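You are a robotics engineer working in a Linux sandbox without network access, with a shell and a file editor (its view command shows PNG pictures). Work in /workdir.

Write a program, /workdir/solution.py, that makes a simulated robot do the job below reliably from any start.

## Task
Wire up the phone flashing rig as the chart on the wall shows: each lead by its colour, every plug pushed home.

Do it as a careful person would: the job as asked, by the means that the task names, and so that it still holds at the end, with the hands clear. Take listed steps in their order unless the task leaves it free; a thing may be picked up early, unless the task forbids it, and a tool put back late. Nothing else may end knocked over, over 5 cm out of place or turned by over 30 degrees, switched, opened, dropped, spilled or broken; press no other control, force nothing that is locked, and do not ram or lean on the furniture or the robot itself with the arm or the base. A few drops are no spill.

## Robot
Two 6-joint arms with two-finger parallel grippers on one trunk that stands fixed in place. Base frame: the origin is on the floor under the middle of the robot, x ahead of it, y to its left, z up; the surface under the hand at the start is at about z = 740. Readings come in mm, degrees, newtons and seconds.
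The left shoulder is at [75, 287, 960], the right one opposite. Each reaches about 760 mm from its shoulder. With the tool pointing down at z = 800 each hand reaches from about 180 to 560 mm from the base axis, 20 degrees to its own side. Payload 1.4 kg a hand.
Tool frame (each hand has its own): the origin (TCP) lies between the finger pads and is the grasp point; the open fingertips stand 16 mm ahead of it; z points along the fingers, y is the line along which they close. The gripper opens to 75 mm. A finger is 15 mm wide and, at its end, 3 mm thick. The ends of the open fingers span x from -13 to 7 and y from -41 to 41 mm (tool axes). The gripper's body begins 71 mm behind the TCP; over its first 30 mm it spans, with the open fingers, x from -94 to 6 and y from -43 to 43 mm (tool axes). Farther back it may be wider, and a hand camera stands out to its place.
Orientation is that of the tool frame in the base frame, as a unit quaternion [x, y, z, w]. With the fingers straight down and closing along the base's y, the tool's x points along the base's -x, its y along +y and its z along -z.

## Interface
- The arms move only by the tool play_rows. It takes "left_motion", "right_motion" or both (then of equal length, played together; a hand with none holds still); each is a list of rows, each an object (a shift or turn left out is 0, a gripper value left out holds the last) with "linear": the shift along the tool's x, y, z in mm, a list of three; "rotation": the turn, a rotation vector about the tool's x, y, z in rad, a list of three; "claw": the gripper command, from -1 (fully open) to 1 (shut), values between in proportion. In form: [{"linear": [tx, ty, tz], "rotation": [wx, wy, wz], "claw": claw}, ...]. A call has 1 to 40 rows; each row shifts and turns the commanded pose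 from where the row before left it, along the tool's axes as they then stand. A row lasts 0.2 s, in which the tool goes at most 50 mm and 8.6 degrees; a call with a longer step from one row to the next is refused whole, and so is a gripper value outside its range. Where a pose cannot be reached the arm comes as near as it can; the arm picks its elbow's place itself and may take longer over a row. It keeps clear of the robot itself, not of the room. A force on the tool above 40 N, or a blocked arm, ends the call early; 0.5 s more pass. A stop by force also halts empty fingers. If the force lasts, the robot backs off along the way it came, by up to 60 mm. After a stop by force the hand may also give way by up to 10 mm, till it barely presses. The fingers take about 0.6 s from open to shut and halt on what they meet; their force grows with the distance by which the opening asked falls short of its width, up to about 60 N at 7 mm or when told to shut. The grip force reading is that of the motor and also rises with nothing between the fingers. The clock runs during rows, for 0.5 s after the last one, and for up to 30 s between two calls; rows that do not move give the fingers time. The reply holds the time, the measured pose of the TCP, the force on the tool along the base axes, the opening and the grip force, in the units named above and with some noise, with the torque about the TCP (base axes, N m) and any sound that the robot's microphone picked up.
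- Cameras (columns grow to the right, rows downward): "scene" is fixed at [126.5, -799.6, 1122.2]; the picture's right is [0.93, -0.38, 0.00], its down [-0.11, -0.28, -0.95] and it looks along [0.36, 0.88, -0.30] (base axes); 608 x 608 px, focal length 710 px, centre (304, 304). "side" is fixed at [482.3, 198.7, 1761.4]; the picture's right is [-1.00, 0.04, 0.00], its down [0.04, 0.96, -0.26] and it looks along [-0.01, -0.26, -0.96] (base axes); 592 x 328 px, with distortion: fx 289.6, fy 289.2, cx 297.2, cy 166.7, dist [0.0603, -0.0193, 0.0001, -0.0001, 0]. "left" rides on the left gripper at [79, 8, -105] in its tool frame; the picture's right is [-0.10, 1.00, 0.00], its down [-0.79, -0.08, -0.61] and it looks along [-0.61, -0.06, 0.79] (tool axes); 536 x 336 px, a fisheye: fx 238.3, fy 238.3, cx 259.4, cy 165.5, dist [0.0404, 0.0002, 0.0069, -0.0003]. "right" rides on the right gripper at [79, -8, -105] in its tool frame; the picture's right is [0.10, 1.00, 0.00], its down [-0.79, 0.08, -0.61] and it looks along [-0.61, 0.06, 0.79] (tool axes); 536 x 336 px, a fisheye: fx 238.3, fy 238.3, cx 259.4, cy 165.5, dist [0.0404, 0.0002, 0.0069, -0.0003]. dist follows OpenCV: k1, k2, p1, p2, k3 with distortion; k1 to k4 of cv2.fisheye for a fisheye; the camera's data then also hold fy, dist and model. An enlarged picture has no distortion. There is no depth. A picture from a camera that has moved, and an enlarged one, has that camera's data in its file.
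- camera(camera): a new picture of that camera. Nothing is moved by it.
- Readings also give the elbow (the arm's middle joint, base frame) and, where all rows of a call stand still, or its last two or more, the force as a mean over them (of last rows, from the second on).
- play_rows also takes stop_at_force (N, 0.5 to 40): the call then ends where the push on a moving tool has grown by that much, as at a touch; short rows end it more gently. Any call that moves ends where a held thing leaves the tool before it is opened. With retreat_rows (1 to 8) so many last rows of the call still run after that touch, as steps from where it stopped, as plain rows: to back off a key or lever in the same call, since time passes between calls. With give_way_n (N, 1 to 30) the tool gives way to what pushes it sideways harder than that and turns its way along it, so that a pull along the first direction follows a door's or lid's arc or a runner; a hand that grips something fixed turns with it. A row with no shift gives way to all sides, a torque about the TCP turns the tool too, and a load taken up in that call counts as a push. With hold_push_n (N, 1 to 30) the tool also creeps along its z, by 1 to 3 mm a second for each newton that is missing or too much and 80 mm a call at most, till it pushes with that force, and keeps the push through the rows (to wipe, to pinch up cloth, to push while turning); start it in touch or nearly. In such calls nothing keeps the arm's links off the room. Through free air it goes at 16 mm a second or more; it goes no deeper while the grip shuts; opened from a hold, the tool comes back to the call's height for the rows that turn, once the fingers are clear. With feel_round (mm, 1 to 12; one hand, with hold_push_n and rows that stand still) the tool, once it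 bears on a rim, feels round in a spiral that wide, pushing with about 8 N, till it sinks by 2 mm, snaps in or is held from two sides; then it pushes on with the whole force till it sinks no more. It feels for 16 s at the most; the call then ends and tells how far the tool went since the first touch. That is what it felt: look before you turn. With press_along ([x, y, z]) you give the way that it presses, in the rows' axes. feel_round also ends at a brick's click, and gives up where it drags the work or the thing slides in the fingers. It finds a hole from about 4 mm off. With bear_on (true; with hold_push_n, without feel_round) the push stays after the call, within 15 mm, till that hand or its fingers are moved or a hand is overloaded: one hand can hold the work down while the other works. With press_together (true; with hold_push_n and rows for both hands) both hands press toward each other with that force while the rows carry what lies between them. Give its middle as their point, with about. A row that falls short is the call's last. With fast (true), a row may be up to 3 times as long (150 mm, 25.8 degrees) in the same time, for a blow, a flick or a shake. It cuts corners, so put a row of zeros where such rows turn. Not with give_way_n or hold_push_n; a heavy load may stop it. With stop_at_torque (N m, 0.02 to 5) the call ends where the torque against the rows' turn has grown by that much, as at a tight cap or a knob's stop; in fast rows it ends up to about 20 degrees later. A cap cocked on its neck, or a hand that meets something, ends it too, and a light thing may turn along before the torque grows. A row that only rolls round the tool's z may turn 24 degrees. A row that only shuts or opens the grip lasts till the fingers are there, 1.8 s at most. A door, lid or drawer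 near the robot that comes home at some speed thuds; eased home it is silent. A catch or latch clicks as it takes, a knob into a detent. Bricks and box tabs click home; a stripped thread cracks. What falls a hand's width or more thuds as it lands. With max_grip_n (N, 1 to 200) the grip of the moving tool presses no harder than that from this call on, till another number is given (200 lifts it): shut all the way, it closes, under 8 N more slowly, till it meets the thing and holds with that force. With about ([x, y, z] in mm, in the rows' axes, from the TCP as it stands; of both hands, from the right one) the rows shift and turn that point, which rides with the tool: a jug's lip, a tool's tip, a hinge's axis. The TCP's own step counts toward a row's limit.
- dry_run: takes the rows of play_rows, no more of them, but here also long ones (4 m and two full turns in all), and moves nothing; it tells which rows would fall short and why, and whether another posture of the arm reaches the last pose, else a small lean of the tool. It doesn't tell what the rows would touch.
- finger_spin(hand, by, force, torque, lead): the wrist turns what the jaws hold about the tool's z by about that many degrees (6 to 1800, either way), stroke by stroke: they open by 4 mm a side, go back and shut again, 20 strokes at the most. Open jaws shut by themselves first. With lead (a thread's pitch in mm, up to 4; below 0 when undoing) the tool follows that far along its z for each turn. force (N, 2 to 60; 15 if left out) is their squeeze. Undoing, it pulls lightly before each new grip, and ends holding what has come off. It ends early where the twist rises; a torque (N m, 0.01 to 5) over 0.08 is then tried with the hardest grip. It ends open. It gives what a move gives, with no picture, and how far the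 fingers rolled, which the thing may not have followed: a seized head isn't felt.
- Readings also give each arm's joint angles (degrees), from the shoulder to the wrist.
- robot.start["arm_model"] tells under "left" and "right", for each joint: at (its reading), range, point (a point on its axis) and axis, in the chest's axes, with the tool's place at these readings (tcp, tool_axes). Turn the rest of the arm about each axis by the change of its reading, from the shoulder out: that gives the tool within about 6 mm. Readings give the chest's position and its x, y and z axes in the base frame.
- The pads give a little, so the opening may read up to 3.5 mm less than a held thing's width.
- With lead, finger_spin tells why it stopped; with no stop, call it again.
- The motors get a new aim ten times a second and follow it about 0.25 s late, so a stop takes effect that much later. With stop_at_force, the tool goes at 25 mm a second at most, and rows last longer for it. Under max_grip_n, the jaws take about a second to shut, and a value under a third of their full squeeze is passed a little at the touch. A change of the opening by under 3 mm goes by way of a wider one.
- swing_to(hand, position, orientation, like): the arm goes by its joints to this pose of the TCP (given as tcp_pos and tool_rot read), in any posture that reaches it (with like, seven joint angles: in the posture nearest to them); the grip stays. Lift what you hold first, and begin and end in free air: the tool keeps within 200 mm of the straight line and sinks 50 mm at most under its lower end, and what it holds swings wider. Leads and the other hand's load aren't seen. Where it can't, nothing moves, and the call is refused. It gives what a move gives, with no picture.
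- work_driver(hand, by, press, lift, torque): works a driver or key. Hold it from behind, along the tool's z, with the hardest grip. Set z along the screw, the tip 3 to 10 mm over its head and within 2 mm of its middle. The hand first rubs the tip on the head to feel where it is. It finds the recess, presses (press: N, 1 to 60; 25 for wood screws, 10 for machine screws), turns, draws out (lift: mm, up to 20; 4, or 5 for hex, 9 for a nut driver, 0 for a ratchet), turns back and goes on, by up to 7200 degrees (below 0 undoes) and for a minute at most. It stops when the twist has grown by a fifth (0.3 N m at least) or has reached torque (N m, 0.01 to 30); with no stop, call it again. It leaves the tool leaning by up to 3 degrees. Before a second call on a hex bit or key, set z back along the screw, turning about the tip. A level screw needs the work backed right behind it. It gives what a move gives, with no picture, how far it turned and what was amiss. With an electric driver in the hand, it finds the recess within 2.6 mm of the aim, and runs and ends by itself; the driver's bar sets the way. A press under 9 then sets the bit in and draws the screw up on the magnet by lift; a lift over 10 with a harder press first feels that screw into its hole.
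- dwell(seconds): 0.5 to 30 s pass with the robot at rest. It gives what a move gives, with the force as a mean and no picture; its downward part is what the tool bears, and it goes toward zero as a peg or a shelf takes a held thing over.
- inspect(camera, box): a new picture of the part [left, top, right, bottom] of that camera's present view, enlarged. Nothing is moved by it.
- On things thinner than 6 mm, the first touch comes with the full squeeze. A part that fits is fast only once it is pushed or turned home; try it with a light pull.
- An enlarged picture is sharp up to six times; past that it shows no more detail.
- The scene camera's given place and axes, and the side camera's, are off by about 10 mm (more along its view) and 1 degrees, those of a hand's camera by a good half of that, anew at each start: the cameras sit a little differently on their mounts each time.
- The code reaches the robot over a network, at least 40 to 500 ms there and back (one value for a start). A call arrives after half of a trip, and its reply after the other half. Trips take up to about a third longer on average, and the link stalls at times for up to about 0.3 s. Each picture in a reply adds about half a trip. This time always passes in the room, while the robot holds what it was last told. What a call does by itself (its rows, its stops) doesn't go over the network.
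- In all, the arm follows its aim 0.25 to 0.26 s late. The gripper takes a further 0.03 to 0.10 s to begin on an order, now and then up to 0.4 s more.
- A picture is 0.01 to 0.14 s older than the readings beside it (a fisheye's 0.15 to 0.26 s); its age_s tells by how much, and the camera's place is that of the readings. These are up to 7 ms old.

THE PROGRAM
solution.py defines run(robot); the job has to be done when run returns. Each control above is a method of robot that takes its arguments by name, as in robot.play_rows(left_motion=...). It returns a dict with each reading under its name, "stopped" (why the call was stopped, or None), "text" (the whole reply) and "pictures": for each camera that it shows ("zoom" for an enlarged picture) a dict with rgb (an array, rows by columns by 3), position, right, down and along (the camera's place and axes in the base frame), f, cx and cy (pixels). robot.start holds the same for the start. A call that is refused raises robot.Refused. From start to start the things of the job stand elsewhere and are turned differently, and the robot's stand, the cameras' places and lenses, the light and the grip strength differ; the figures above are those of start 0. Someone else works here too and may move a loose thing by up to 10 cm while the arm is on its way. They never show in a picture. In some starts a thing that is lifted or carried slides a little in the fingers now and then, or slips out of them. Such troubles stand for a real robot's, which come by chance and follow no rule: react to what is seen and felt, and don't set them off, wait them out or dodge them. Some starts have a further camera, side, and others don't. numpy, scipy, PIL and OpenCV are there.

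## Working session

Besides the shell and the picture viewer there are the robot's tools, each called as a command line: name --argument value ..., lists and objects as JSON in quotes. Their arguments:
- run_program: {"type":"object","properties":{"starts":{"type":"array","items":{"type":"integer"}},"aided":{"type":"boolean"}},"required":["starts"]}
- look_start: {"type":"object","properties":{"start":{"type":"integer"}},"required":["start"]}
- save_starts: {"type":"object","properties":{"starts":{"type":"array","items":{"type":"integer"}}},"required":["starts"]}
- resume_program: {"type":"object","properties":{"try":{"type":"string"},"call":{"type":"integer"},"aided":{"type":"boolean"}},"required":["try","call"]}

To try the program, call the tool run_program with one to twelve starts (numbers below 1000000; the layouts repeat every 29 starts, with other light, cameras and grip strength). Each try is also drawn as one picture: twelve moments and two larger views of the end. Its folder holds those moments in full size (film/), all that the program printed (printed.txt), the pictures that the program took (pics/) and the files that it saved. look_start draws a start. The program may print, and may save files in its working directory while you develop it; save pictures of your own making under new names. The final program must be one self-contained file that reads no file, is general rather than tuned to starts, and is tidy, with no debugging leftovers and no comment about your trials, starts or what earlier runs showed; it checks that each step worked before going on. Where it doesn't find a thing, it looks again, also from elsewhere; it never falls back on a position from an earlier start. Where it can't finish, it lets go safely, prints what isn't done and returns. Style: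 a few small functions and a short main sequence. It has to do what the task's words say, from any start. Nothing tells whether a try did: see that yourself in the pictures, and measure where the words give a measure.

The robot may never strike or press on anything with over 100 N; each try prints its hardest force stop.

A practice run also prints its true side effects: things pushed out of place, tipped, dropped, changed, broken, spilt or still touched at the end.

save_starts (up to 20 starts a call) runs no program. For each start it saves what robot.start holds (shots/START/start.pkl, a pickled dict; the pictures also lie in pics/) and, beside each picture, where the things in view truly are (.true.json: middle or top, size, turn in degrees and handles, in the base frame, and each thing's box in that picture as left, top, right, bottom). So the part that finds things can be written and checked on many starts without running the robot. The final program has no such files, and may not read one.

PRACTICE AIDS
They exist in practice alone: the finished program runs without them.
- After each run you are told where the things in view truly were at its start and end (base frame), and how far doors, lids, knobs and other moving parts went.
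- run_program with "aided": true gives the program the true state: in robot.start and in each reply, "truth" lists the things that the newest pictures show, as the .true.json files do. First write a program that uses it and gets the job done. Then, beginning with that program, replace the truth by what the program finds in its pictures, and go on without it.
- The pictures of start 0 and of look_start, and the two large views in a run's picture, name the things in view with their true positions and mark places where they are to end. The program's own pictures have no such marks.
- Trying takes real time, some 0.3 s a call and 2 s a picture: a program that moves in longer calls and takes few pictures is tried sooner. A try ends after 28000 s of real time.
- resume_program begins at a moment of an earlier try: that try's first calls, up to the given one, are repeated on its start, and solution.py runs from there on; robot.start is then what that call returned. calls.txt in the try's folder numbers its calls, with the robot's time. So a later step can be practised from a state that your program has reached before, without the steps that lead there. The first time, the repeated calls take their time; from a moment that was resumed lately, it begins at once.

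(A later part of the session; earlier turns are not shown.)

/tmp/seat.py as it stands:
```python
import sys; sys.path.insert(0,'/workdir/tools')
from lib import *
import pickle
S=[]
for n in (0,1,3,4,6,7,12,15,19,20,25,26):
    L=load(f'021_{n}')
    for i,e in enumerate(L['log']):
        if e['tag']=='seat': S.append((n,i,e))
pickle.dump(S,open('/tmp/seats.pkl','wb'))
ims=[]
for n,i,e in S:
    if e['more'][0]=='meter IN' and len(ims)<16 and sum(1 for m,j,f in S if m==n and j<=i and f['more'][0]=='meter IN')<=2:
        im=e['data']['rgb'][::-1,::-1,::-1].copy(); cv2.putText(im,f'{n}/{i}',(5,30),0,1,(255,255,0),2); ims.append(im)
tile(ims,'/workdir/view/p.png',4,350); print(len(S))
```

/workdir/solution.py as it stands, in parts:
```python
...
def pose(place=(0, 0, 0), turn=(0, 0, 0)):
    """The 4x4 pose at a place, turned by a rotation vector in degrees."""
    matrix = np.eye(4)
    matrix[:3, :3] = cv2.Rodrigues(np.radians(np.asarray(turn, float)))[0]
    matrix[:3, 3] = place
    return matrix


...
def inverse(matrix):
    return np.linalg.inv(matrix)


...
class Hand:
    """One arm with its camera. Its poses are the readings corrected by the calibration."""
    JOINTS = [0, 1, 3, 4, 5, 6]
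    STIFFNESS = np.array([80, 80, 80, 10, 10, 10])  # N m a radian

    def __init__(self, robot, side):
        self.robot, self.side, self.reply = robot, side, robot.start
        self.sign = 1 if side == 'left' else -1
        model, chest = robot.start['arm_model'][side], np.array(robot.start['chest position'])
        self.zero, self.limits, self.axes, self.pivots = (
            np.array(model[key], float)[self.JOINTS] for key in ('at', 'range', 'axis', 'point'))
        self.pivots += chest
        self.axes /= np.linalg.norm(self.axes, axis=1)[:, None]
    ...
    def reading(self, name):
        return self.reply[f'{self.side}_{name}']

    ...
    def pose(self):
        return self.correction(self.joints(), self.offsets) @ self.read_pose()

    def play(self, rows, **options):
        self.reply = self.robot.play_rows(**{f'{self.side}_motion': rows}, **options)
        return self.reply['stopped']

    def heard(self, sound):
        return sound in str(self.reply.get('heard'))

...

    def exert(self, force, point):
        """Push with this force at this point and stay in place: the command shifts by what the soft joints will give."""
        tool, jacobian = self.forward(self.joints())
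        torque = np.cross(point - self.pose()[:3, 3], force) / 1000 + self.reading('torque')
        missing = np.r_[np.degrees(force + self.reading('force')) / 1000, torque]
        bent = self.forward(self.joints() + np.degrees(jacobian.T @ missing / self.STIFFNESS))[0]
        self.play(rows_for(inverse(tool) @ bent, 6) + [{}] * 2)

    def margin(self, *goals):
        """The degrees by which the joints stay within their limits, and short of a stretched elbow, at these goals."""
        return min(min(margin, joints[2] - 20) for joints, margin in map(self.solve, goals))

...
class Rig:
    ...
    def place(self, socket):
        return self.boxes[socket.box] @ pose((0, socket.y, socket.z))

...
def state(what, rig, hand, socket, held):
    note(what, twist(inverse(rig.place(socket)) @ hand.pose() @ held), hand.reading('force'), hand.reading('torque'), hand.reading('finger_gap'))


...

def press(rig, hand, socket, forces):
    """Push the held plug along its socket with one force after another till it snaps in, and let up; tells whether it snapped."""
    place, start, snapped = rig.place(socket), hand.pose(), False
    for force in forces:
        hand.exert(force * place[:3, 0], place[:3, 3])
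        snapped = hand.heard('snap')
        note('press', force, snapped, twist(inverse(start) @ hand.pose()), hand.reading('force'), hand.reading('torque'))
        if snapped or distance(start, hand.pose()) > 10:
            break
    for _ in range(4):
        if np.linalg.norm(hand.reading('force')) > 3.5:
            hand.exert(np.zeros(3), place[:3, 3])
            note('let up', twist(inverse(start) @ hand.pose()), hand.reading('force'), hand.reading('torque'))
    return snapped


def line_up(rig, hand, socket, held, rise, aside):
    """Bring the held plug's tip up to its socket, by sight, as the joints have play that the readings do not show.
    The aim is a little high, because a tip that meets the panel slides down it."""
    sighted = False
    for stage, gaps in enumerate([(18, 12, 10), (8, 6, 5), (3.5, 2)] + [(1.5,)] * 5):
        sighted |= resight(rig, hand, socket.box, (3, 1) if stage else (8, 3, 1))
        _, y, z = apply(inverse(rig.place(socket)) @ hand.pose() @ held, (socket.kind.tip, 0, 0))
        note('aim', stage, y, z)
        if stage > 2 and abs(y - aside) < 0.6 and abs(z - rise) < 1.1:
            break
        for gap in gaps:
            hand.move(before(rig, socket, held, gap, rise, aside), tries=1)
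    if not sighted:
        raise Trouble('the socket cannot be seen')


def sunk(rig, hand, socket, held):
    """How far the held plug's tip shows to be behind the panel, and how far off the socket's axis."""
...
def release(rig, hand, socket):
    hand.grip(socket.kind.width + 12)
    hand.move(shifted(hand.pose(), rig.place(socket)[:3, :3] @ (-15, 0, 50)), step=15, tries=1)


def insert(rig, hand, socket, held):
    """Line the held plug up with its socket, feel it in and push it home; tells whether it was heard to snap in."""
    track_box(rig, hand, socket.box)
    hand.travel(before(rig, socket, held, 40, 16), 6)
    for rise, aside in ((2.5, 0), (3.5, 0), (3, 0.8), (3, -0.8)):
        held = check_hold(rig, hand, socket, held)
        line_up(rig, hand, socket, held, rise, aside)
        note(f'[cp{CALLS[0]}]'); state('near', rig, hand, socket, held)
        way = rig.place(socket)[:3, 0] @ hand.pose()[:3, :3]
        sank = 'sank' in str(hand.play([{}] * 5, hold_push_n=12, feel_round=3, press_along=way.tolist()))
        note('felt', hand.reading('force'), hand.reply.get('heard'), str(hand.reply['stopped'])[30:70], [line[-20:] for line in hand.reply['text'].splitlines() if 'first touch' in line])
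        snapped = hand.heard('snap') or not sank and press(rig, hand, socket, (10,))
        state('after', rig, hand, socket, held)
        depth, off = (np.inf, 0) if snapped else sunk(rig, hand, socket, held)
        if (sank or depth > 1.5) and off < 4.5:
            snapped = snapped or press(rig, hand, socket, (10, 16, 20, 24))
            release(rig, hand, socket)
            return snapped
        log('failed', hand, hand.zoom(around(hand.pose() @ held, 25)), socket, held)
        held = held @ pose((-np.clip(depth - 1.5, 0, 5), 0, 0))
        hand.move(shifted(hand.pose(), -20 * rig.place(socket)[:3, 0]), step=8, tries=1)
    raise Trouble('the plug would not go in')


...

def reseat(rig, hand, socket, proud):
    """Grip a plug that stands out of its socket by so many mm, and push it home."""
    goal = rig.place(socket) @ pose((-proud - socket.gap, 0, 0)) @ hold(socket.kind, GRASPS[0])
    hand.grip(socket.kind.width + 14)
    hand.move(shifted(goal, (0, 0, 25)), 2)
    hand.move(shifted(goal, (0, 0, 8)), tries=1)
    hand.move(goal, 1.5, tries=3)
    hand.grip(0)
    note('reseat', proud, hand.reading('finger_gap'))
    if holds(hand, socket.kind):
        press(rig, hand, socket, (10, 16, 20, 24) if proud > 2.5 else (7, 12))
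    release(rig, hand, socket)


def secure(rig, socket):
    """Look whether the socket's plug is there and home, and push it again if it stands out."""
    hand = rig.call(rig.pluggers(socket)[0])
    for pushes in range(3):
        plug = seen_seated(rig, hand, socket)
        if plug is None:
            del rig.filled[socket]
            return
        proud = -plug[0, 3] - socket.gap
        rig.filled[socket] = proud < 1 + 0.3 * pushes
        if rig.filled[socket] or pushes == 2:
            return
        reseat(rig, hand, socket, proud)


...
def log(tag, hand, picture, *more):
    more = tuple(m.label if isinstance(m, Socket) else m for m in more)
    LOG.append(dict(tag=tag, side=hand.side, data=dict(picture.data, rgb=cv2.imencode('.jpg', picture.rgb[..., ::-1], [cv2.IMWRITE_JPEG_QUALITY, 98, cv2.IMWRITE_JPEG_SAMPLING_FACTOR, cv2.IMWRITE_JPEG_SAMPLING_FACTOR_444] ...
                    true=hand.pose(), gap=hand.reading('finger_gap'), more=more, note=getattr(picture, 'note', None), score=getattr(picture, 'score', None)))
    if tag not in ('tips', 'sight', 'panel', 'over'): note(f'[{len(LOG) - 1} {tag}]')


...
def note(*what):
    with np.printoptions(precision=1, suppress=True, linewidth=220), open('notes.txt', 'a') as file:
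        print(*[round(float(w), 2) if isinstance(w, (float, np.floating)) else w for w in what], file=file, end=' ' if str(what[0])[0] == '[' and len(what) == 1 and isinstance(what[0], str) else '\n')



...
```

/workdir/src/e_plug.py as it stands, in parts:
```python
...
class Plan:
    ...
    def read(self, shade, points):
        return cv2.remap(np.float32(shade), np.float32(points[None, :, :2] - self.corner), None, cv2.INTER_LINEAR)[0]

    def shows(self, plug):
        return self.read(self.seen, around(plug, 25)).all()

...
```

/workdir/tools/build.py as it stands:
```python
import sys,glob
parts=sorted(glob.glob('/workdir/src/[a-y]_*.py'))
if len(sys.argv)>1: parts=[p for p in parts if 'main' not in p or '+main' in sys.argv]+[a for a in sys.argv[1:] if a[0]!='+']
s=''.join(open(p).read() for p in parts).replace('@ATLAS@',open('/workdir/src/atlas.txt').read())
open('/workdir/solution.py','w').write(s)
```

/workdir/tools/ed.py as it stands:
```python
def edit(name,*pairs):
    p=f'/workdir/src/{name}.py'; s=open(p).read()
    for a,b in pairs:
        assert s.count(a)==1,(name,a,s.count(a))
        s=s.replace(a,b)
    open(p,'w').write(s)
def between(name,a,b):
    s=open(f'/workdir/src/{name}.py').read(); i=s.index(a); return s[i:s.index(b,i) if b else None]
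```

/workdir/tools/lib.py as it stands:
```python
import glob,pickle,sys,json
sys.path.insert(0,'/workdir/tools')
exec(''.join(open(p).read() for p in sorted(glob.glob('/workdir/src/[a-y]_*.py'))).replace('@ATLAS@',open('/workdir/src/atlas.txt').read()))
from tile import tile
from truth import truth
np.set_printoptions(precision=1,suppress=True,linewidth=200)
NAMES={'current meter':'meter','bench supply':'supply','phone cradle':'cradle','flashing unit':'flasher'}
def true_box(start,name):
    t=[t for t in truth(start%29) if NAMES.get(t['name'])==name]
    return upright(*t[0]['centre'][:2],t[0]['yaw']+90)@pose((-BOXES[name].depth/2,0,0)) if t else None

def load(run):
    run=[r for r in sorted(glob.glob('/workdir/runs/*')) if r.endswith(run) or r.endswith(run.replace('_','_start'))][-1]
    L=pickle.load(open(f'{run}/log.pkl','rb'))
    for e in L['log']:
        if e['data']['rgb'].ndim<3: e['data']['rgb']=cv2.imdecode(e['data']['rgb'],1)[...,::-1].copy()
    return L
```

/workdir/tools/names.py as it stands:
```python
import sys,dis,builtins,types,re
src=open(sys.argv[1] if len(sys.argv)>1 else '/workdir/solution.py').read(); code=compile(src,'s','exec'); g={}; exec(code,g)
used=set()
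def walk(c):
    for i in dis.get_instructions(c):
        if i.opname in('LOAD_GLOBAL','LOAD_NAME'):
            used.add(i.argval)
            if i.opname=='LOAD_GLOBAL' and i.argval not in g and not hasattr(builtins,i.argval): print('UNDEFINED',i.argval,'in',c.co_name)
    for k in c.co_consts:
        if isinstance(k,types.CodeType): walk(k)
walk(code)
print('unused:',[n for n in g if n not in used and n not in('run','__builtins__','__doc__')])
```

```bash
cd /workdir && cp -r src /tmp/src030 && python3 - <<'E'
import sys; sys.path.insert(0,'tools')
from ed import *
edit('i_insert',
(between('i_insert','def press(','def line_up'),'''def push(rig, hand, socket, force, **options):
    """Push the held plug along its socket with this force; tells why the push ended."""
    way = rig.place(socket)[:3, 0] @ hand.pose()[:3, :3]
    stop = str(hand.play([{}] * 8, hold_push_n=force, press_along=way.tolist(), **options))
    note('felt' if options.get('feel_round') == 3 else 'push', force, options, hand.reading('force'), hand.reply.get('heard'), stop[30:70], [line[-20:] for line in hand.reply['text'].splitlines() if 'first touch' in line])
    return stop


'''),
(between('i_insert',"        way = rig.place(socket)[:3, 0] @ hand.pose()[:3, :3]\n        sank","        log('failed'"),
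'''        sank = 'sank' in push(rig, hand, socket, 12, feel_round=3)
        state('after', rig, hand, socket, held)
        snapped = hand.heard('snap')
        depth, off = (np.inf, 0) if snapped else sunk(rig, hand, socket, held)
        if (sank or depth > 1.5) and off < 4.5:
            if not snapped:
                push(rig, hand, socket, 16)
                snapped = hand.heard('snap')
            release(rig, hand, socket)
            return snapped
'''),
("def reseat(rig, hand, socket, proud):","def reseat(rig, hand, socket, proud, force):"),
("press(rig, hand, socket, (10, 16, 20, 24) if proud > 2.5 else (7, 12))","push(rig, hand, socket, force)"),
("""    for pushes in range(3):
        plug = seen_seated""","""    for force in (12, 16, 20, None):
        plug = seen_seated"""),
("""        rig.filled[socket] = proud < 1 + 0.3 * pushes
        if rig.filled[socket] or pushes == 2:
            return
        reseat(rig, hand, socket, proud)""","""        rig.filled[socket] = proud < 0.7
        if rig.filled[socket] or force is None:
            return
        reseat(rig, hand, socket, proud, force)"""))
edit('b_hand',(between('b_hand','    def exert(','    def margin'),''),("    STIFFNESS = np.array([80, 80, 80, 10, 10, 10])  # N m a radian\n",""))
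open('dev/seat.py','w').write('''

plain_push, plain_before, COUNT = push, before, [0, 0]


def before(rig, socket, held, gap, rise=0, aside=0):
    yaw = (6, -6, 0)[COUNT[0] % 3]
    return rig.place(socket) @ pose((-gap, aside, rise), (0, -2.5, yaw)) @ pose((-socket.kind.tip, 0, 0)) @ inverse(held)


def push(rig, hand, socket, force, **options):
    if 'feel_round' in options:
        force = (12, 12, 6)[COUNT[0] % 3]
        note('EXP feel', COUNT[0] % 3)
        stop = plain_push(rig, hand, socket, force, **options)
        COUNT[0] += 1
        return stop
    import inspect
    if inspect.stack()[1].function == 'insert':
        COUNT[1] += 1
        which = (COUNT[1] + round(hand.robot.start['left_tcp_pos'][1] * 10)) % 3
        note('EXP second', which)
        force, options = ((16, {}), (18, dict(feel_round=1)), (16, dict(give_way_n=3)))[which]
    return plain_push(rig, hand, socket, force, **options)
''')
E
python3 tools/build.py dev/seat.py +main && python3 tools/names.py; tail -30 solution.py | head -5
```

```text
unused: ['checkpoint', 'restore', 'plain_before']


def note(*what):
    with np.printoptions(precision=1, suppress=True, linewidth=220), open('notes.txt', 'a') as file:
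        print(*[round(float(w), 2) if isinstance(w, (float, np.floating)) else w for w in what], file=file, end=' ' if str(what[0])[0] == '[' and len(what) == 1 and isinstance(what[0], str) else '\n')
```

run_program --starts '[100,101,102,103,107,108,110,111]'

```text
start 100: the program ran to its end; ended at 1912 s after 1272 calls; force stops 1, the hardest at 40 N; side effects: fl meter tipped; picture: runs/032_start100/film.png
truly, at the start (base frame, mm): red lead middle [437.0, 159.0, 742.0]; red plug middle [428.0, 405.0, 745.0], turned 2.0 degrees; red plug middle [443.0, -88.0, 745.0], turned -178.0 degrees; orange lead middle [335.0, 177.0, 743.0]; orange plug middle [389.0, 418.0, 745.0], turned -12.0 degrees; orange plug middle [286.0, -64.0, 745.0], turned 168.0 degrees; white lead middle [422.0, 88.0, 742.0]; white plug middle [419.0, 335.0, 745.0], turned -1.0 degrees; white plug middle [426.0, -157.0, 744.0], turned -179.0 degrees; green lead middle [310.0, 106.0, 742.0]; green plug middle [323.0, 351.0, 744.0], turned -3.0 degrees; green plug middle [297.0, -140.0, 745.0], turned 177.0 degrees; bench supply middle [536.0, 183.0, 795.0], turned -93.0 degrees; current meter middle [569.0, 355.0, 788.0], turned -90.0 degrees; phone cradle middle [550.0, 19.0, 776.0], turned -82.0 degrees; flashing unit middle [554.0, -148.0, 783.0], turned -84.0 degrees
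truly, at the end (base frame, mm): red lead middle [387.0, 114.0, 745.0]; red plug middle [473.0, 282.0, 746.0], turned -5.0 degrees; red plug middle [380.0, 144.0, 746.0], turned -71.0 degrees; orange lead middle [316.0, 128.0, 747.0]; orange plug middle [361.0, 321.0, 746.0], turned -55.0 degrees; orange plug middle [462.0, 46.0, 766.0], turned -86.0 degrees; white lead middle [364.0, -15.0, 754.0]; white plug middle [430.0, 154.0, 745.0], turned -51.0 degrees; white plug middle [474.0, -123.0, 775.0], turned -82.0 degrees; green lead middle [368.0, -68.0, 763.0]; green plug middle [467.0, -11.0, 803.0], turned -90.0 degrees; green plug middle [483.0, -189.0, 776.0], turned -85.0 degrees; current meter middle [498.0, 454.0, 800.0], turned 40.0 degrees; bench supply middle [538.0, 185.0, 795.0], turned -95.0 degrees; flashing unit middle [554.0, -148.0, 782.0], turned -84.0 degrees
Stopped: dev time limit
Not done: orange lead to meter OUT, red lead to meter IN, red lead to supply DC, white lead to supply USB.

start 101: the program ran to its end; ended at 967 s after 699 calls; force stops 0; side effects: none; picture: runs/032_start101/film.png
truly, at the start (base frame, mm): red lead middle [430.0, 216.0, 742.0]; red plug middle [426.0, 462.0, 745.0], turned 1.0 degrees; red plug middle [434.0, -31.0, 745.0], turned -179.0 degrees; orange lead middle [332.0, 129.0, 743.0]; orange plug middle [365.0, 373.0, 745.0], turned 0.0 degrees; orange plug middle [297.0, -114.0, 745.0], turned 175.0 degrees; white lead middle [370.0, 125.0, 742.0]; white plug middle [307.0, 363.0, 745.0], turned 13.0 degrees; white plug middle [431.0, -112.0, 744.0], turned -165.0 degrees; green lead middle [360.0, -42.0, 743.0]; green plug middle [304.0, 197.0, 744.0], turned 7.0 degrees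; green plug middle [417.0, -281.0, 745.0], turned -169.0 degrees; flashing unit middle [563.0, -152.0, 783.0], turned -92.0 degrees; bench supply middle [547.0, 191.0, 795.0], turned -92.0 degrees; current meter middle [544.0, 347.0, 788.0], turned -83.0 degrees; phone cradle middle [559.0, 8.0, 776.0], turned -91.0 degrees
truly, at the end (base frame, mm): red lead middle [360.0, 254.0, 757.0]; red plug middle [466.0, 369.0, 776.0], turned -84.0 degrees; red plug middle [464.0, 229.0, 776.0], turned -92.0 degrees; orange lead middle [364.0, 153.0, 756.0]; orange plug middle [475.0, 306.0, 776.0], turned -83.0 degrees; orange plug middle [475.0, 46.0, 767.0], turned -92.0 degrees; white lead middle [365.0, 20.0, 754.0]; white plug middle [460.0, 159.0, 776.0], turned -97.0 degrees; white plug middle [488.0, -116.0, 775.0], turned -90.0 degrees; green lead middle [379.0, -54.0, 760.0]; green plug middle [472.0, -12.0, 804.0], turned -93.0 degrees; green plug middle [488.0, -184.0, 776.0], turned -92.0 degrees; current meter middle [544.0, 347.0, 788.0], turned -83.0 degrees; bench supply middle [547.0, 191.0, 795.0], turned -92.0 degrees; flashing unit middle [563.0, -152.0, 782.0], turned -92.0 degrees
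All four leads are plugged in as the chart shows.

start 102: the program ran to its end; ended at 1113 s after 807 calls; force stops 1, the hardest at 40 N; side effects: none; picture: runs/032_start102/film.png
truly, at the start (base frame, mm): red lead middle [452.0, 119.0, 742.0]; red plug middle [465.0, 366.0, 745.0], turned -4.0 degrees; red plug middle [462.0, -126.0, 745.0], turned -169.0 degrees; orange lead middle [370.0, 51.0, 742.0]; orange plug middle [381.0, 297.0, 745.0], turned -2.0 degrees; orange plug middle [363.0, -196.0, 745.0], turned 178.0 degrees; white lead middle [427.0, -33.0, 742.0]; white plug middle [423.0, 214.0, 745.0], turned 1.0 degrees; white plug middle [430.0, -278.0, 744.0], turned -179.0 degrees; green lead middle [298.0, -1.0, 742.0]; green plug middle [315.0, 244.0, 744.0], turned -4.0 degrees; green plug middle [282.0, -247.0, 745.0], turned 176.0 degrees; bench supply middle [550.0, 86.0, 795.0], turned -87.0 degrees; phone cradle middle [549.0, -95.0, 776.0], turned -97.0 degrees; flashing unit middle [539.0, -256.0, 783.0], turned -91.0 degrees; current meter middle [568.0, 245.0, 788.0], turned -88.0 degrees
truly, at the end (base frame, mm): red lead middle [368.0, 169.0, 758.0]; red plug middle [492.0, 274.0, 777.0], turned -89.0 degrees; red plug middle [465.0, 118.0, 776.0], turned -87.0 degrees; orange lead middle [367.0, 77.0, 758.0]; orange plug middle [495.0, 209.0, 776.0], turned -85.0 degrees; orange plug middle [471.0, -48.0, 767.0], turned -96.0 degrees; white lead middle [352.0, -90.0, 758.0]; white plug middle [467.0, 47.0, 777.0], turned -89.0 degrees; white plug middle [464.0, -221.0, 775.0], turned -91.0 degrees; green lead middle [343.0, -187.0, 763.0]; green plug middle [462.0, -105.0, 803.0], turned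 -99.0 degrees; green plug middle [464.0, -288.0, 776.0], turned -91.0 degrees; flashing unit middle [539.0, -256.0, 783.0], turned -91.0 degrees; current meter middle [568.0, 245.0, 787.0], turned -88.0 degrees; phone cradle middle [551.0, -94.0, 776.0], turned -97.0 degrees; bench supply middle [551.0, 86.0, 795.0], turned -87.0 degrees
All four leads are plugged in as the chart shows.

start 103: the program ran to its end; ended at 1227 s after 968 calls; force stops 0; side effects: none; picture: runs/032_start103/film.png
truly, at the start (base frame, mm): red lead middle [428.0, 158.0, 742.0]; red plug middle [387.0, 401.0, 745.0], turned 9.0 degrees; red plug middle [463.0, -86.0, 745.0], turned -171.0 degrees; orange lead middle [363.0, 33.0, 746.0]; orange plug middle [424.0, 271.0, 745.0], turned 161.0 degrees; orange plug middle [295.0, -204.0, 745.0], turned -21.0 degrees; white lead middle [414.0, -68.0, 742.0]; white plug middle [406.0, 178.0, 745.0], turned 2.0 degrees; white plug middle [417.0, -312.0, 744.0], turned -180.0 degrees; green lead middle [327.0, 51.0, 742.0]; green plug middle [316.0, 295.0, 744.0], turned 3.0 degrees; green plug middle [340.0, -196.0, 745.0], turned -178.0 degrees; bench supply middle [559.0, 85.0, 795.0], turned -90.0 degrees; current meter middle [563.0, 241.0, 788.0], turned -90.0 degrees; phone cradle middle [559.0, -90.0, 776.0], turned -90.0 degrees; flashing unit middle [546.0, -257.0, 783.0], turned -87.0 degrees
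truly, at the end (base frame, mm): red lead middle [364.0, 181.0, 756.0]; red plug middle [490.0, 273.0, 776.0], turned -90.0 degrees; red plug middle [475.0, 120.0, 776.0], turned -90.0 degrees; orange lead middle [373.0, 79.0, 758.0]; orange plug middle [490.0, 209.0, 776.0], turned 89.0 degrees; orange plug middle [475.0, -54.0, 766.0], turned 90.0 degrees; white lead middle [362.0, -92.0, 756.0]; white plug middle [475.0, 48.0, 777.0], turned -91.0 degrees; white plug middle [468.0, -228.0, 776.0], turned -87.0 degrees; green lead middle [353.0, -209.0, 770.0]; green plug middle [474.0, -112.0, 803.0], turned 91.0 degrees; green plug middle [473.0, -296.0, 777.0], turned -86.0 degrees; flashing unit middle [546.0, -257.0, 783.0], turned -87.0 degrees; current meter middle [564.0, 240.0, 787.0], turned -90.0 degrees; phone cradle middle [560.0, -90.0, 776.0], turned -90.0 degrees; bench supply middle [560.0, 84.0, 795.0], turned -90.0 degrees
All four leads are plugged in as the chart shows.

start 107: the program ran to its end; ended at 1327 s after 975 calls; force stops 0; side effects: none; picture: runs/032_start107/film.png
truly, at the start (base frame, mm): red lead middle [431.0, 80.0, 742.0]; red plug middle [436.0, 326.0, 745.0], turned -1.0 degrees; red plug middle [435.0, -167.0, 745.0], turned -175.0 degrees; orange lead middle [352.0, -12.0, 742.0]; orange plug middle [405.0, 228.0, 745.0], turned -13.0 degrees; orange plug middle [304.0, -255.0, 745.0], turned 168.0 degrees; white lead middle [422.0, -105.0, 743.0]; white plug middle [414.0, 141.0, 747.0], turned -3.0 degrees; white plug middle [448.0, -348.0, 744.0], turned -173.0 degrees; green lead middle [258.0, -25.0, 742.0]; green plug middle [276.0, 219.0, 744.0], turned -4.0 degrees; green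 plug middle [239.0, -271.0, 745.0], turned 176.0 degrees; phone cradle middle [559.0, -140.0, 776.0], turned -90.0 degrees; bench supply middle [545.0, 48.0, 795.0], turned -84.0 degrees; flashing unit middle [541.0, -310.0, 783.0], turned -88.0 degrees; current meter middle [555.0, 208.0, 788.0], turned -83.0 degrees
truly, at the end (base frame, mm): red lead middle [343.0, 163.0, 754.0]; red plug middle [463.0, 278.0, 776.0], turned -94.0 degrees; red plug middle [458.0, 73.0, 776.0], turned -83.0 degrees; orange lead middle [367.0, 41.0, 760.0]; orange plug middle [461.0, 213.0, 776.0], turned -89.0 degrees; orange plug middle [475.0, -104.0, 767.0], turned -91.0 degrees; white lead middle [367.0, -164.0, 757.0]; white plug middle [466.0, 1.0, 777.0], turned -83.0 degrees; white plug middle [479.0, -292.0, 776.0], turned -81.0 degrees; green lead middle [371.0, -244.0, 764.0]; green plug middle [474.0, -162.0, 803.0], turned -92.0 degrees; green plug middle [492.0, -359.0, 776.0], turned -82.0 degrees; current meter middle [537.0, 243.0, 788.0], turned -92.0 degrees; flashing unit middle [560.0, -313.0, 782.0], turned -80.0 degrees; phone cradle middle [560.0, -140.0, 776.0], turned -90.0 degrees; bench supply middle [546.0, 47.0, 795.0], turned -83.0 degrees
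All four leads are plugged in as the chart shows.

start 108: the program ran to its end; ended at 1112 s after 700 calls; force stops 0; side effects: none; picture: runs/032_start108/film.png
truly, at the start (base frame, mm): red lead middle [485.0, 54.0, 742.0]; red plug middle [487.0, 301.0, 745.0], turned -1.0 degrees; red plug middle [483.0, -193.0, 745.0], turned 179.0 degrees; orange lead middle [417.0, -3.0, 744.0]; orange plug middle [433.0, 243.0, 745.0], turned -1.0 degrees; orange plug middle [380.0, -248.0, 745.0], turned 165.0 degrees; white lead middle [427.0, -81.0, 742.0]; white plug middle [390.0, 163.0, 745.0], turned 6.0 degrees; white plug middle [477.0, -320.0, 744.0], turned -170.0 degrees; green lead middle [426.0, -241.0, 742.0]; green plug middle [362.0, -4.0, 744.0], turned 15.0 degrees; green plug middle [489.0, -479.0, 745.0], turned -165.0 degrees; phone cradle middle [602.0, -196.0, 776.0], turned -93.0 degrees; flashing unit middle [601.0, -368.0, 783.0], turned -94.0 degrees; bench supply middle [593.0, -11.0, 795.0], turned -91.0 degrees; current meter middle [595.0, 165.0, 788.0], turned -85.0 degrees
truly, at the end (base frame, mm): red lead middle [400.0, 88.0, 756.0]; red plug middle [520.0, 194.0, 776.0], turned -87.0 degrees; red plug middle [509.0, 26.0, 776.0], turned -91.0 degrees; orange lead middle [412.0, -15.0, 756.0]; orange plug middle [524.0, 130.0, 776.0], turned -86.0 degrees; orange plug middle [521.0, -156.0, 767.0], turned -93.0 degrees; white lead middle [407.0, -186.0, 759.0]; white plug middle [507.0, -46.0, 776.0], turned -93.0 degrees; white plug middle [528.0, -328.0, 776.0], turned -94.0 degrees; green lead middle [399.0, -307.0, 760.0]; green plug middle [515.0, -216.0, 803.0], turned -87.0 degrees; green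 plug middle [524.0, -397.0, 776.0], turned -94.0 degrees; flashing unit middle [601.0, -368.0, 783.0], turned -94.0 degrees; current meter middle [596.0, 166.0, 787.0], turned -87.0 degrees; phone cradle middle [603.0, -196.0, 776.0], turned -93.0 degrees
All four leads are plugged in as the chart shows.

start 110: the program ran to its end; ended at 1139 s after 878 calls; force stops 0; side effects: none; picture: runs/032_start110/film.png
truly, at the start (base frame, mm): red lead middle [417.0, 14.0, 742.0]; red plug middle [395.0, 259.0, 745.0], turned 6.0 degrees; red plug middle [438.0, -232.0, 745.0], turned -175.0 degrees; orange lead middle [327.0, -18.0, 743.0]; orange plug middle [342.0, 228.0, 745.0], turned -3.0 degrees; orange plug middle [303.0, -264.0, 746.0], turned 170.0 degrees; white lead middle [402.0, -95.0, 742.0]; white plug middle [392.0, 152.0, 745.0], turned 2.0 degrees; white plug middle [410.0, -340.0, 744.0], turned -178.0 degrees; green lead middle [313.0, -195.0, 742.0]; green plug middle [293.0, 49.0, 744.0], turned 5.0 degrees; green plug middle [332.0, -441.0, 745.0], turned -175.0 degrees; phone cradle middle [555.0, -186.0, 776.0], turned -92.0 degrees; flashing unit middle [551.0, -360.0, 783.0], turned -90.0 degrees; bench supply middle [559.0, -15.0, 795.0], turned -90.0 degrees; current meter middle [561.0, 148.0, 788.0], turned -92.0 degrees
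truly, at the end (base frame, mm): red lead middle [355.0, 70.0, 755.0]; red plug middle [469.0, 172.0, 776.0], turned -87.0 degrees; red plug middle [475.0, 21.0, 776.0], turned -90.0 degrees; orange lead middle [356.0, -22.0, 756.0]; orange plug middle [471.0, 109.0, 776.0], turned -89.0 degrees; orange plug middle [472.0, -146.0, 767.0], turned -92.0 degrees; white lead middle [364.0, -197.0, 755.0]; white plug middle [475.0, -52.0, 776.0], turned -89.0 degrees; white plug middle [475.0, -326.0, 776.0], turned -90.0 degrees; green lead middle [362.0, -265.0, 767.0]; green plug middle [468.0, -203.0, 803.0], turned -94.0 degrees; green plug middle [476.0, -394.0, 776.0], turned -90.0 degrees; flashing unit middle [551.0, -360.0, 782.0], turned -90.0 degrees; phone cradle middle [555.0, -186.0, 776.0], turned -92.0 degrees; current meter middle [544.0, 142.0, 788.0], turned -89.0 degrees; bench supply middle [560.0, -15.0, 795.0], turned -90.0 degrees
All four leads are plugged in as the chart shows.

start 111: the program ran to its end; ended at 1125 s after 757 calls; force stops 0; side effects: none; picture: runs/032_start111/film.png
truly, at the start (base frame, mm): red lead middle [432.0, 166.0, 743.0]; red plug middle [443.0, 412.0, 745.0], turned -4.0 degrees; red plug middle [446.0, -77.0, 746.0], turned -159.0 degrees; orange lead middle [417.0, 42.0, 743.0]; orange plug middle [416.0, 287.0, 745.0], turned -2.0 degrees; orange plug middle [428.0, -204.0, 745.0], turned -176.0 degrees; white lead middle [338.0, 44.0, 742.0]; white plug middle [358.0, 290.0, 745.0], turned -5.0 degrees; white plug middle [316.0, -200.0, 744.0], turned 175.0 degrees; green lead middle [370.0, -121.0, 743.0]; green plug middle [335.0, 122.0, 745.0], turned 11.0 degrees;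 green plug middle [403.0, -365.0, 745.0], turned -172.0 degrees; bench supply middle [559.0, 80.0, 795.0], turned -90.0 degrees; current meter middle [545.0, 240.0, 788.0], turned -95.0 degrees; phone cradle middle [559.0, -90.0, 776.0], turned -90.0 degrees; flashing unit middle [548.0, -259.0, 783.0], turned -100.0 degrees
truly, at the end (base frame, mm): red lead middle [351.0, 212.0, 756.0]; red plug middle [474.0, 279.0, 776.0], turned -95.0 degrees; red plug middle [474.0, 117.0, 776.0], turned -91.0 degrees; orange lead middle [362.0, 79.0, 752.0]; orange plug middle [469.0, 216.0, 776.0], turned -96.0 degrees; orange plug middle [475.0, -54.0, 766.0], turned -90.0 degrees; white lead middle [359.0, -86.0, 758.0]; white plug middle [474.0, 43.0, 777.0], turned -86.0 degrees; white plug middle [478.0, -213.0, 776.0], turned -98.0 degrees; green lead middle [348.0, -186.0, 773.0]; green plug middle [473.0, -112.0, 803.0], turned 91.0 degrees; green plug middle [469.0, -279.0, 776.0], turned -100.0 degrees; flashing unit middle [548.0, -259.0, 782.0], turned -100.0 degrees; current meter middle [545.0, 241.0, 788.0], turned -95.0 degrees; bench supply middle [559.0, 81.0, 795.0], turned -90.0 degrees; phone cradle middle [559.0, -90.0, 776.0], turned -90.0 degrees
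All four leads are plugged in as the chart shows.
```

```bash
cd /workdir && cat > tools/story2.py <<'E'
import sys,glob,re,os
for d in sorted(glob.glob(f'/workdir/runs/{sys.argv[1]}_*'),key=lambda d:int(d.split('start')[-1])):
    out=[]; chk=None
    for l in (open(d+'/notes.txt') if os.path.exists(d+'/notes.txt') else []):
        l=re.sub(r'\[(cp)?\d+( \w+)?\] ','',l)
        if '===== check' in l:
            if not chk: out.append('| check@'+l.split(' t=')[1].split('.')[0])
            chk=l.split(' t=')[0].split()[-1]
        elif l.startswith('seat'):
            if float(l.split()[-1])>.7 or float(l.split()[-3])<.6: out.append(f'{chk or ""}:{l.split()[-1]}'+(f'/{l.split()[-3]}' if float(l.split()[-3])<.6 else ''))
        elif '=====' in l: chk=None; out.append('| '+l.split(' t=')[0].split()[-1]+'@'+l.split(' t=')[1].split('.')[0])
        elif l.startswith('TROUBLE'): out.append('!'+l[8:].strip().replace('the ','').replace('fingers did not shut on plug as they should','gap')[:28])
        elif l.startswith('relay'): out.append('relay'+('B' if float(l.split()[2])>5 else 'L'))
        elif l.startswith('no relay'): out.append('norelay')
        elif l.startswith('EXP'): out.append('<'+l.split()[1][0]+l.split()[2]+'>')
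        elif l.startswith('felt'): out.append('s' if 'snap' in l else 'SANK' if 'sank' in l else 'F')
        elif l.startswith('push'): out.append('P'+l.split()[1]+('s' if 'snap' in l else ''))
        elif l.startswith('part'): out.append('p')
        elif l.startswith('entered'): out.append('('+','.join(f'{float(v):.0f}' for v in l.split()[2:])+')')
        elif l.startswith('refound'): out.append('refound')
        elif l.startswith('HEARD') and 'snap' not in l: out.append(l.split(None,2)[2].strip().upper())
        elif l.startswith('STOP') and 'limit' in l: out.append('40N')
    print('##',d.split('start')[-1],' '.join(out),'=>',open(d+'/printed.txt').read().strip().replace('All four leads are plugged in as the chart shows.','OK')[:150])
E
python3 tools/story2.py 032 | cut -c1-900
```

```text
## 100 | OUT@128 <f0> F (7,-3,5) <f1> F <f2> F <f0> F POP !plug would not go in | OUT@352 refound refound !meter cannot be seen | OUT@421 relayB refound refound !meter cannot be seen | IN@522 !its plug was not found | IN@570 !its plug was not found | IN@617 !its plug was not found | DC@664 p <f1> SANK (13,3,-0) <s1> P18 :-0.4/0 | DC@776 p <f2> F (3,-0,4) <s2> P16 :-0.4/0 | DC@898 p <f0> F (-2,-7,7) <f1> F (-0,8,7) <f2> F (3,1,10) <f0> F (-2,-6,9) !plug would not go in | BATTERY@1125 <f1> SANK (7,4,0) <s0> P16 :5.73 P12 :5.12 P16 40N :4.36 P20s | POWER@1306 <f2> s | DATA@1393 relayB p relayB p <f0> s | PHONE@1581 p <f1> s | USB@1672 relayB p !gap | USB@1777 relayL p p => Stopped: dev time limit
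Not done: orange lead to meter OUT, red lead to meter IN, red lead to supply DC, white lead to supply USB.
## 101 | OUT@127 <f0> s | IN@194 <f1> s | DC@261 <f2> s | BATTERY@333 <f0> s | POWER@410 <f1> s | DATA@484 p <f2> s | PHONE@568 p <f0> s | USB@657 p <f1> s | check@735 PHONE:0.9 P12 BATTERY:0.76 P12 DC:0.88 P12 OUT:0.75 P12 => OK
## 102 | OUT@124 <f0> s | IN@192 p <f1> s | DC@265 <f2> SANK (11,0,-1) <s2> P16s | BATTERY@350 <f0> F (3,-5,-2) <f1> SANK (6,3,1) <s0> P16 40N :4.78 P12 :4.42 P16 :4.24 P20s | POWER@570 <f2> s | DATA@636 p <f0> s | PHONE@713 p <f1> s | USB@795 <f2> F (6,-1,2) <s1> P18s | check@884 DATA:1.05 P12 BATTERY:1.0 P12 USB:1.07 P12 IN:1.0 P12 => OK
## 103 | OUT@120 p <f0> s | IN@190 <f1> s | DC@255 <f2> s | BATTERY@332 <f0> F (6,-5,-2) <f1> F (6,4,3) <f2> s | POWER@490 <f0> s | DATA@557 <f1> s | PHONE@630 <f2> s | USB@706 p <f0> SANK (9,-4,1) <s1> P18 :10.16/0.27 | USB@823 <f1> SANK (6,3,1) <s2> P16 :3.49 P12 :2.57 P16s | check@960 DATA:0.98 P12 POWER:0.8 P12 PHONE:1.44 P12 DC:1.57 P12 OUT:0.95 P12 IN:0.76 P12 => OK
## 107 | OUT@121 <f0> s | IN@182 p <f1> F (9,3,4) <f2> F POP <f0> F !socket cannot be seen | IN@380 refound <f1> s | DC@447 p <f2> s | BATTERY@539 <f0> s | POWER@611 <f1> s | DATA@680 p <f2> F (7,0,4) <s0> P16 refound :4.47 P12s | PHONE@811 p <f0> F (4,-4,2) <s1> P18 :3.02 P12 :1.6 P16s | USB@957 p <f1> F (2,3,-4) <f2> F (7,0,2) <s2> P16 :2.04 P12 :1.83 P16s | check@1158 POWER:1.4 P12 BATTERY:1.38 P12 => OK
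## 108 | OUT@140 <f0> s | IN@218 p <f1> SANK (6,3,3) <s0> P16 :2.55 P12s | DC@359 p <f2> s | BATTERY@469 <f0> SANK (4,-4,-0) <s1> P18s | POWER@572 <f1> s | DATA@646 <f2> s | PHONE@728 p <f0> s | USB@834 <f1> s | check@906 POWER:0.74 P12 BATTERY:0.99 P12 => OK
## 110 | OUT@118 <f0> F (9,-4,3) <f1> s | IN@212 <f2> F (1,1,-8) <f0> s | DC@314 <f1> F (11,3,1) <s1> P18 :2.12 P12s | BATTERY@458 p <f2> s | POWER@549 <f0> s | DATA@618 <f1> s | PHONE@685 relayB p !plug has turned in fingers | PHONE@780 <f2> s | USB@842 <f0> s | check@905 DATA:0.94 P12 POWER:1.54 P12 BATTERY:1.9 P12 USB:1.06 P12 USB:0.88 P16 => OK
## 111 | OUT@133 p <f0> s | IN@208 <f1> s | DC@287 p <f2> s | BATTERY@388 <f0> s | POWER@461 relayB <f1> s | DATA@581 <f2> s | PHONE@655 <f0> s | USB@737 relayB <f1> F (4,3,-6) <f2> s | check@880 DATA:1.35 P12 PHONE:0.86 P12 OUT:0.79 P12 IN:0.8 P12 => OK
```

```bash
cd /workdir && sed -n '/===== meter OUT/,/TROUBLE/p' runs/032_start100/notes.txt | grep -vE "^\[[0-9]+ panel\] panel|^aim|^way|lifted" | sed -E 's/  +/ /g' | cut -c1-190 | sed -n 5,42p; echo; sed -n '/===== meter IN/,/TROUBLE/p' runs/032_start107/notes.txt | grep -vE "^aim|^way|lifted" | sed -E 's/  +/ /g' | cut -c1-190 | sed -n 12,48p; grep -i -m3 "feel\|first touch" runs/032_start100/calls.txt | cut -c1-300
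```

```text
[26 down] gap 9.3 [-1.0, -0.5, 0.6]
[28 above] panel [ 0.1 3.2 -0.4 0.3 0.1 0.3] (82, 83, 92)
[30 held] [31 held] held [-0. 0.1 3.4 0. -2.5 0. ] 0.64
panel [-0.8 -1.4 2.8 0. 0. 0.1] (42, 45, 92)
panel [-0.2 -0.6 -0.5 -0. -0.2 -0.3] (43, 44, 92)
panel [-0.4 1.4 0.1 -0. 0.1 0.2] (46, 47, 92)
panel [-0. -0.7 0.3 0.2 -0.1 -0. ] (45, 46, 92)
panel [-0.3 0.1 -0.3 0. 0. 0. ] (45, 46, 92)
panel [ 0.4 -0.7 0.1 -0.1 -0. -0.2] (45, 46, 92)
panel [ 0. -0.3 -0.2 -0. 0. -0. ] (45, 46, 92)
[cp102] near [-11.3 -0.6 2. 0.1 -2.4 6. ] [-0.5, -0.3, 0.0] [-0.03, 0.02, 0.04] 9.4
EXP feel 0
felt 12 {'feel_round': 3} [-9.6, 2.6, 6.0] None ['ch: [7.1, -3.4, 6.3]']
after [-0.1 -5. 2.4 6.4 10.5 8.2] [-9.6, 2.6, 6.0] [0.03, 0.06, 0.07] 9.7
panel [ 3.4 -4.6 0.3 -0.6 -0.4 0.2] (49, 50, 92)
entered True 7.1 -3.33 4.73
[40 failed] [41 held] HEARD 111 snap
[42 held] held [-0. -0.5 -0. 0. -2. 0. ] 0.58
panel [-29.2 -2.5 -0.2 0.8 0.2 -3.1] (43, 44, 92)
panel None 0
panel None 0
panel [-8.1 -0.6 0.5 -0.6 -0.2 -4.7] (44, 45, 92)
panel None 0
panel None 0
panel [-1.8 -2.7 1.4 0.1 -0.1 1.1] (41, 42, 92)
panel [-5.1 1.9 0.1 -0.1 -0.3 -1.8] (13, 13, 92)
[cp136] near [-10.7 -0.3 1.9 0.1 -2.2 -5.7] [5.1, 0.2, -8.9] [0.08, 0.26, 0.17] 9.7
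EXP feel 1
felt 12 {'feel_round': 3} [-7.0, 1.3, -3.7] None [': [38.0, -22.0, 1.5]']
after [ 31.9 -18.7 1.7 -2.6 1.8 -6.3] [-7.0, 1.3, -3.7] [0.04, 0.2, 0.16] 9.7
panel None 0
[52 failed] [53 held] [54 held] held [-0. 0.1 -2.4 0. 1. 0. ] 0.56
panel [-23.3 0.4 1.8 0.6 2.7 -6.6] (45, 46, 92)
panel None 0
panel None 0
panel [-6.7 -4.6 1.5 -0.4 -0.3 -1.4] (44, 45, 92)
panel [-0.4 0.1 1.4 0.1 0.2 0.2] (45, 46, 92)
panel [-3.7 0.9 1. 0. 0.4 -0.4] (45, 46, 92)

panel [ 0.2 0.4 -0.3 -0. -0. 0. ] (45, 46, 92)
panel [ 0.3 0.2 0.6 -0.1 -0.1 0.1] (46, 46, 92)
[cp159] near [-12.3 1.2 1.5 0.3 -2.3 -6.2] [-1.7, 0.0, 0.0] [-0.01, -0.04, -0.01] 9.3
EXP feel 1
felt 12 {'feel_round': 3} [-12.9, 0.0, 7.2] None ['uch: [6.6, 1.5, 7.0]']
after [ 1.9 1.3 1.7 1.4 11.1 -7. ] [-12.9, 0.0, 7.2] [0.0, -0.02, 0.0] 9.3
panel [ 3.1 0.5 1.1 -0.1 -0.3 -0.6] (46, 47, 92)
entered True 9.12 2.59 4.01
[57 failed] [58 held] HEARD 168 snap
[59 held] held [-0.4 0.2 -4.7 0. 10. 0. ] 0.62
panel [-23.6 2.4 -0.5 -0.6 -1.7 10.4] (13, 14, 92)
panel None 0
panel None 0
panel None 0
panel None 0
panel None 0
panel None 0
panel None 0
[cp192] near [-10.7 -0. 3.1 -0.2 -2.6 0.2] [-3.0, 1.5, -7.2] [-0.09, 0.43, 0.05] 9.3
EXP feel 2
STOP 193 stopped in row 8 (left hand): the arm was blocked; the commanded pose is now the measured one
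felt 6 {'feel_round': 3} [0.3, 0.0, -2.7] None the arm was blocked; the commanded pose [': [9.6, 18.8, -12.6]']
after [37.5 11.4 -5.5 0.9 3.5 -1.6] [0.3, 0.0, -2.7] [0.04, 0.15, -0.1] 9.4
panel None 0
[69 failed] HEARD 197 pop
[70 held] [71 held] held [-0. -0.1 -0.4 0. 2. 0. ] 0.61
panel [-21.5 2.6 -0.1 1.1 1.9 6.3] (40, 40, 92)
panel [-0.2 0.7 -0.3 0.3 0.5 -0. ] (47, 48, 92)
panel [-0.1 -0.5 0. -0. -0. -0.1] (51, 52, 92)
panel [ 0. 0.6 -0.2 -0. -0.1 0.2] (47, 48, 92)
panel [-0.1 -0.2 0.4 -0. -0.1 0. ] (49, 51, 92)
panel [ 0.6 0.1 -0.2 -0. -0.2 0.1] (49, 50, 92)
panel [-0.2 -0.1 -0.1 0. 0. -0. ] (49, 50, 92)
panel [-0.1 -0.1 0.2 -0. 0. -0. ] (49, 50, 92)
[cp229] near [-11.9 0.1 1.3 -0. -2.5 5.9] [-1.5, -0.9, -0.8] [-0.02, 0.06, -0.07] 9.3
EXP feel 0
felt 12 {'feel_round': 3} [-6.3, -1.1, 0.5] None ['h: [37.2, 49.3, 3.2]']
```

```bash
cd /workdir && for p in "100 328" "102 456" "101 510" "107 578"; do set -- $p; echo "## $p"; grep -E "^ *($(( $2 - 3 ))|$(( $2 - 2 ))|$(( $2 - 1 ))|$2|$(( $2 + 1 )))\b" runs/031_start$1/calls.txt | cut -c1-200; done; grep -B6 -A1 "passed its limit" runs/032_start102/notes.txt | sed -E 's/  +/ /g' | cut -c1-170
```

```text
## 100 328
325 483.7 s play_rows
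326 485.2 s play_rows
327 489.4 s play_rows
328 490.4 s play_rows
329 492.2 s play_rows
## 102 456
453 628.0 s play_rows
454 629.4 s play_rows
455 633.8 s play_rows
456 634.8 s play_rows
457 636.5 s play_rows
## 101 510
507 707.4 s play_rows
508 708.8 s play_rows
509 713.3 s play_rows
510 714.3 s play_rows
511 716.0 s play_rows
## 107 578
575 766.9 s play_rows
576 768.3 s play_rows
577 772.2 s play_rows
578 773.2 s play_rows
579 774.8 s play_rows
felt 12 {'feel_round': 3} [-0.2, 0.7, 0.3] None it sank and bears again, or is held from ['ch: [3.1, -0.1, 1.6]']
after [-4.2 1.2 1.2 3.6 1.8 -8. ] [-0.2, 0.7, 0.3] [0.05, 0.08, -0.02] 9.9
panel [ 0.2 0. 0.7 -0.1 -0.1 0. ] (33, 33, 74)
entered True 5.83 3.49 1.12
EXP second 0
push 16 {} [-17.5, 8.7, 11.6] None []
STOP 307 stopped in row 1 (left hand): the force on the tool passed its limit at 40 N (the readings are from after the 
panel [-3.5 0.9 -4.8 0.9 1.3 -0.4] (63, 69, 74)
```

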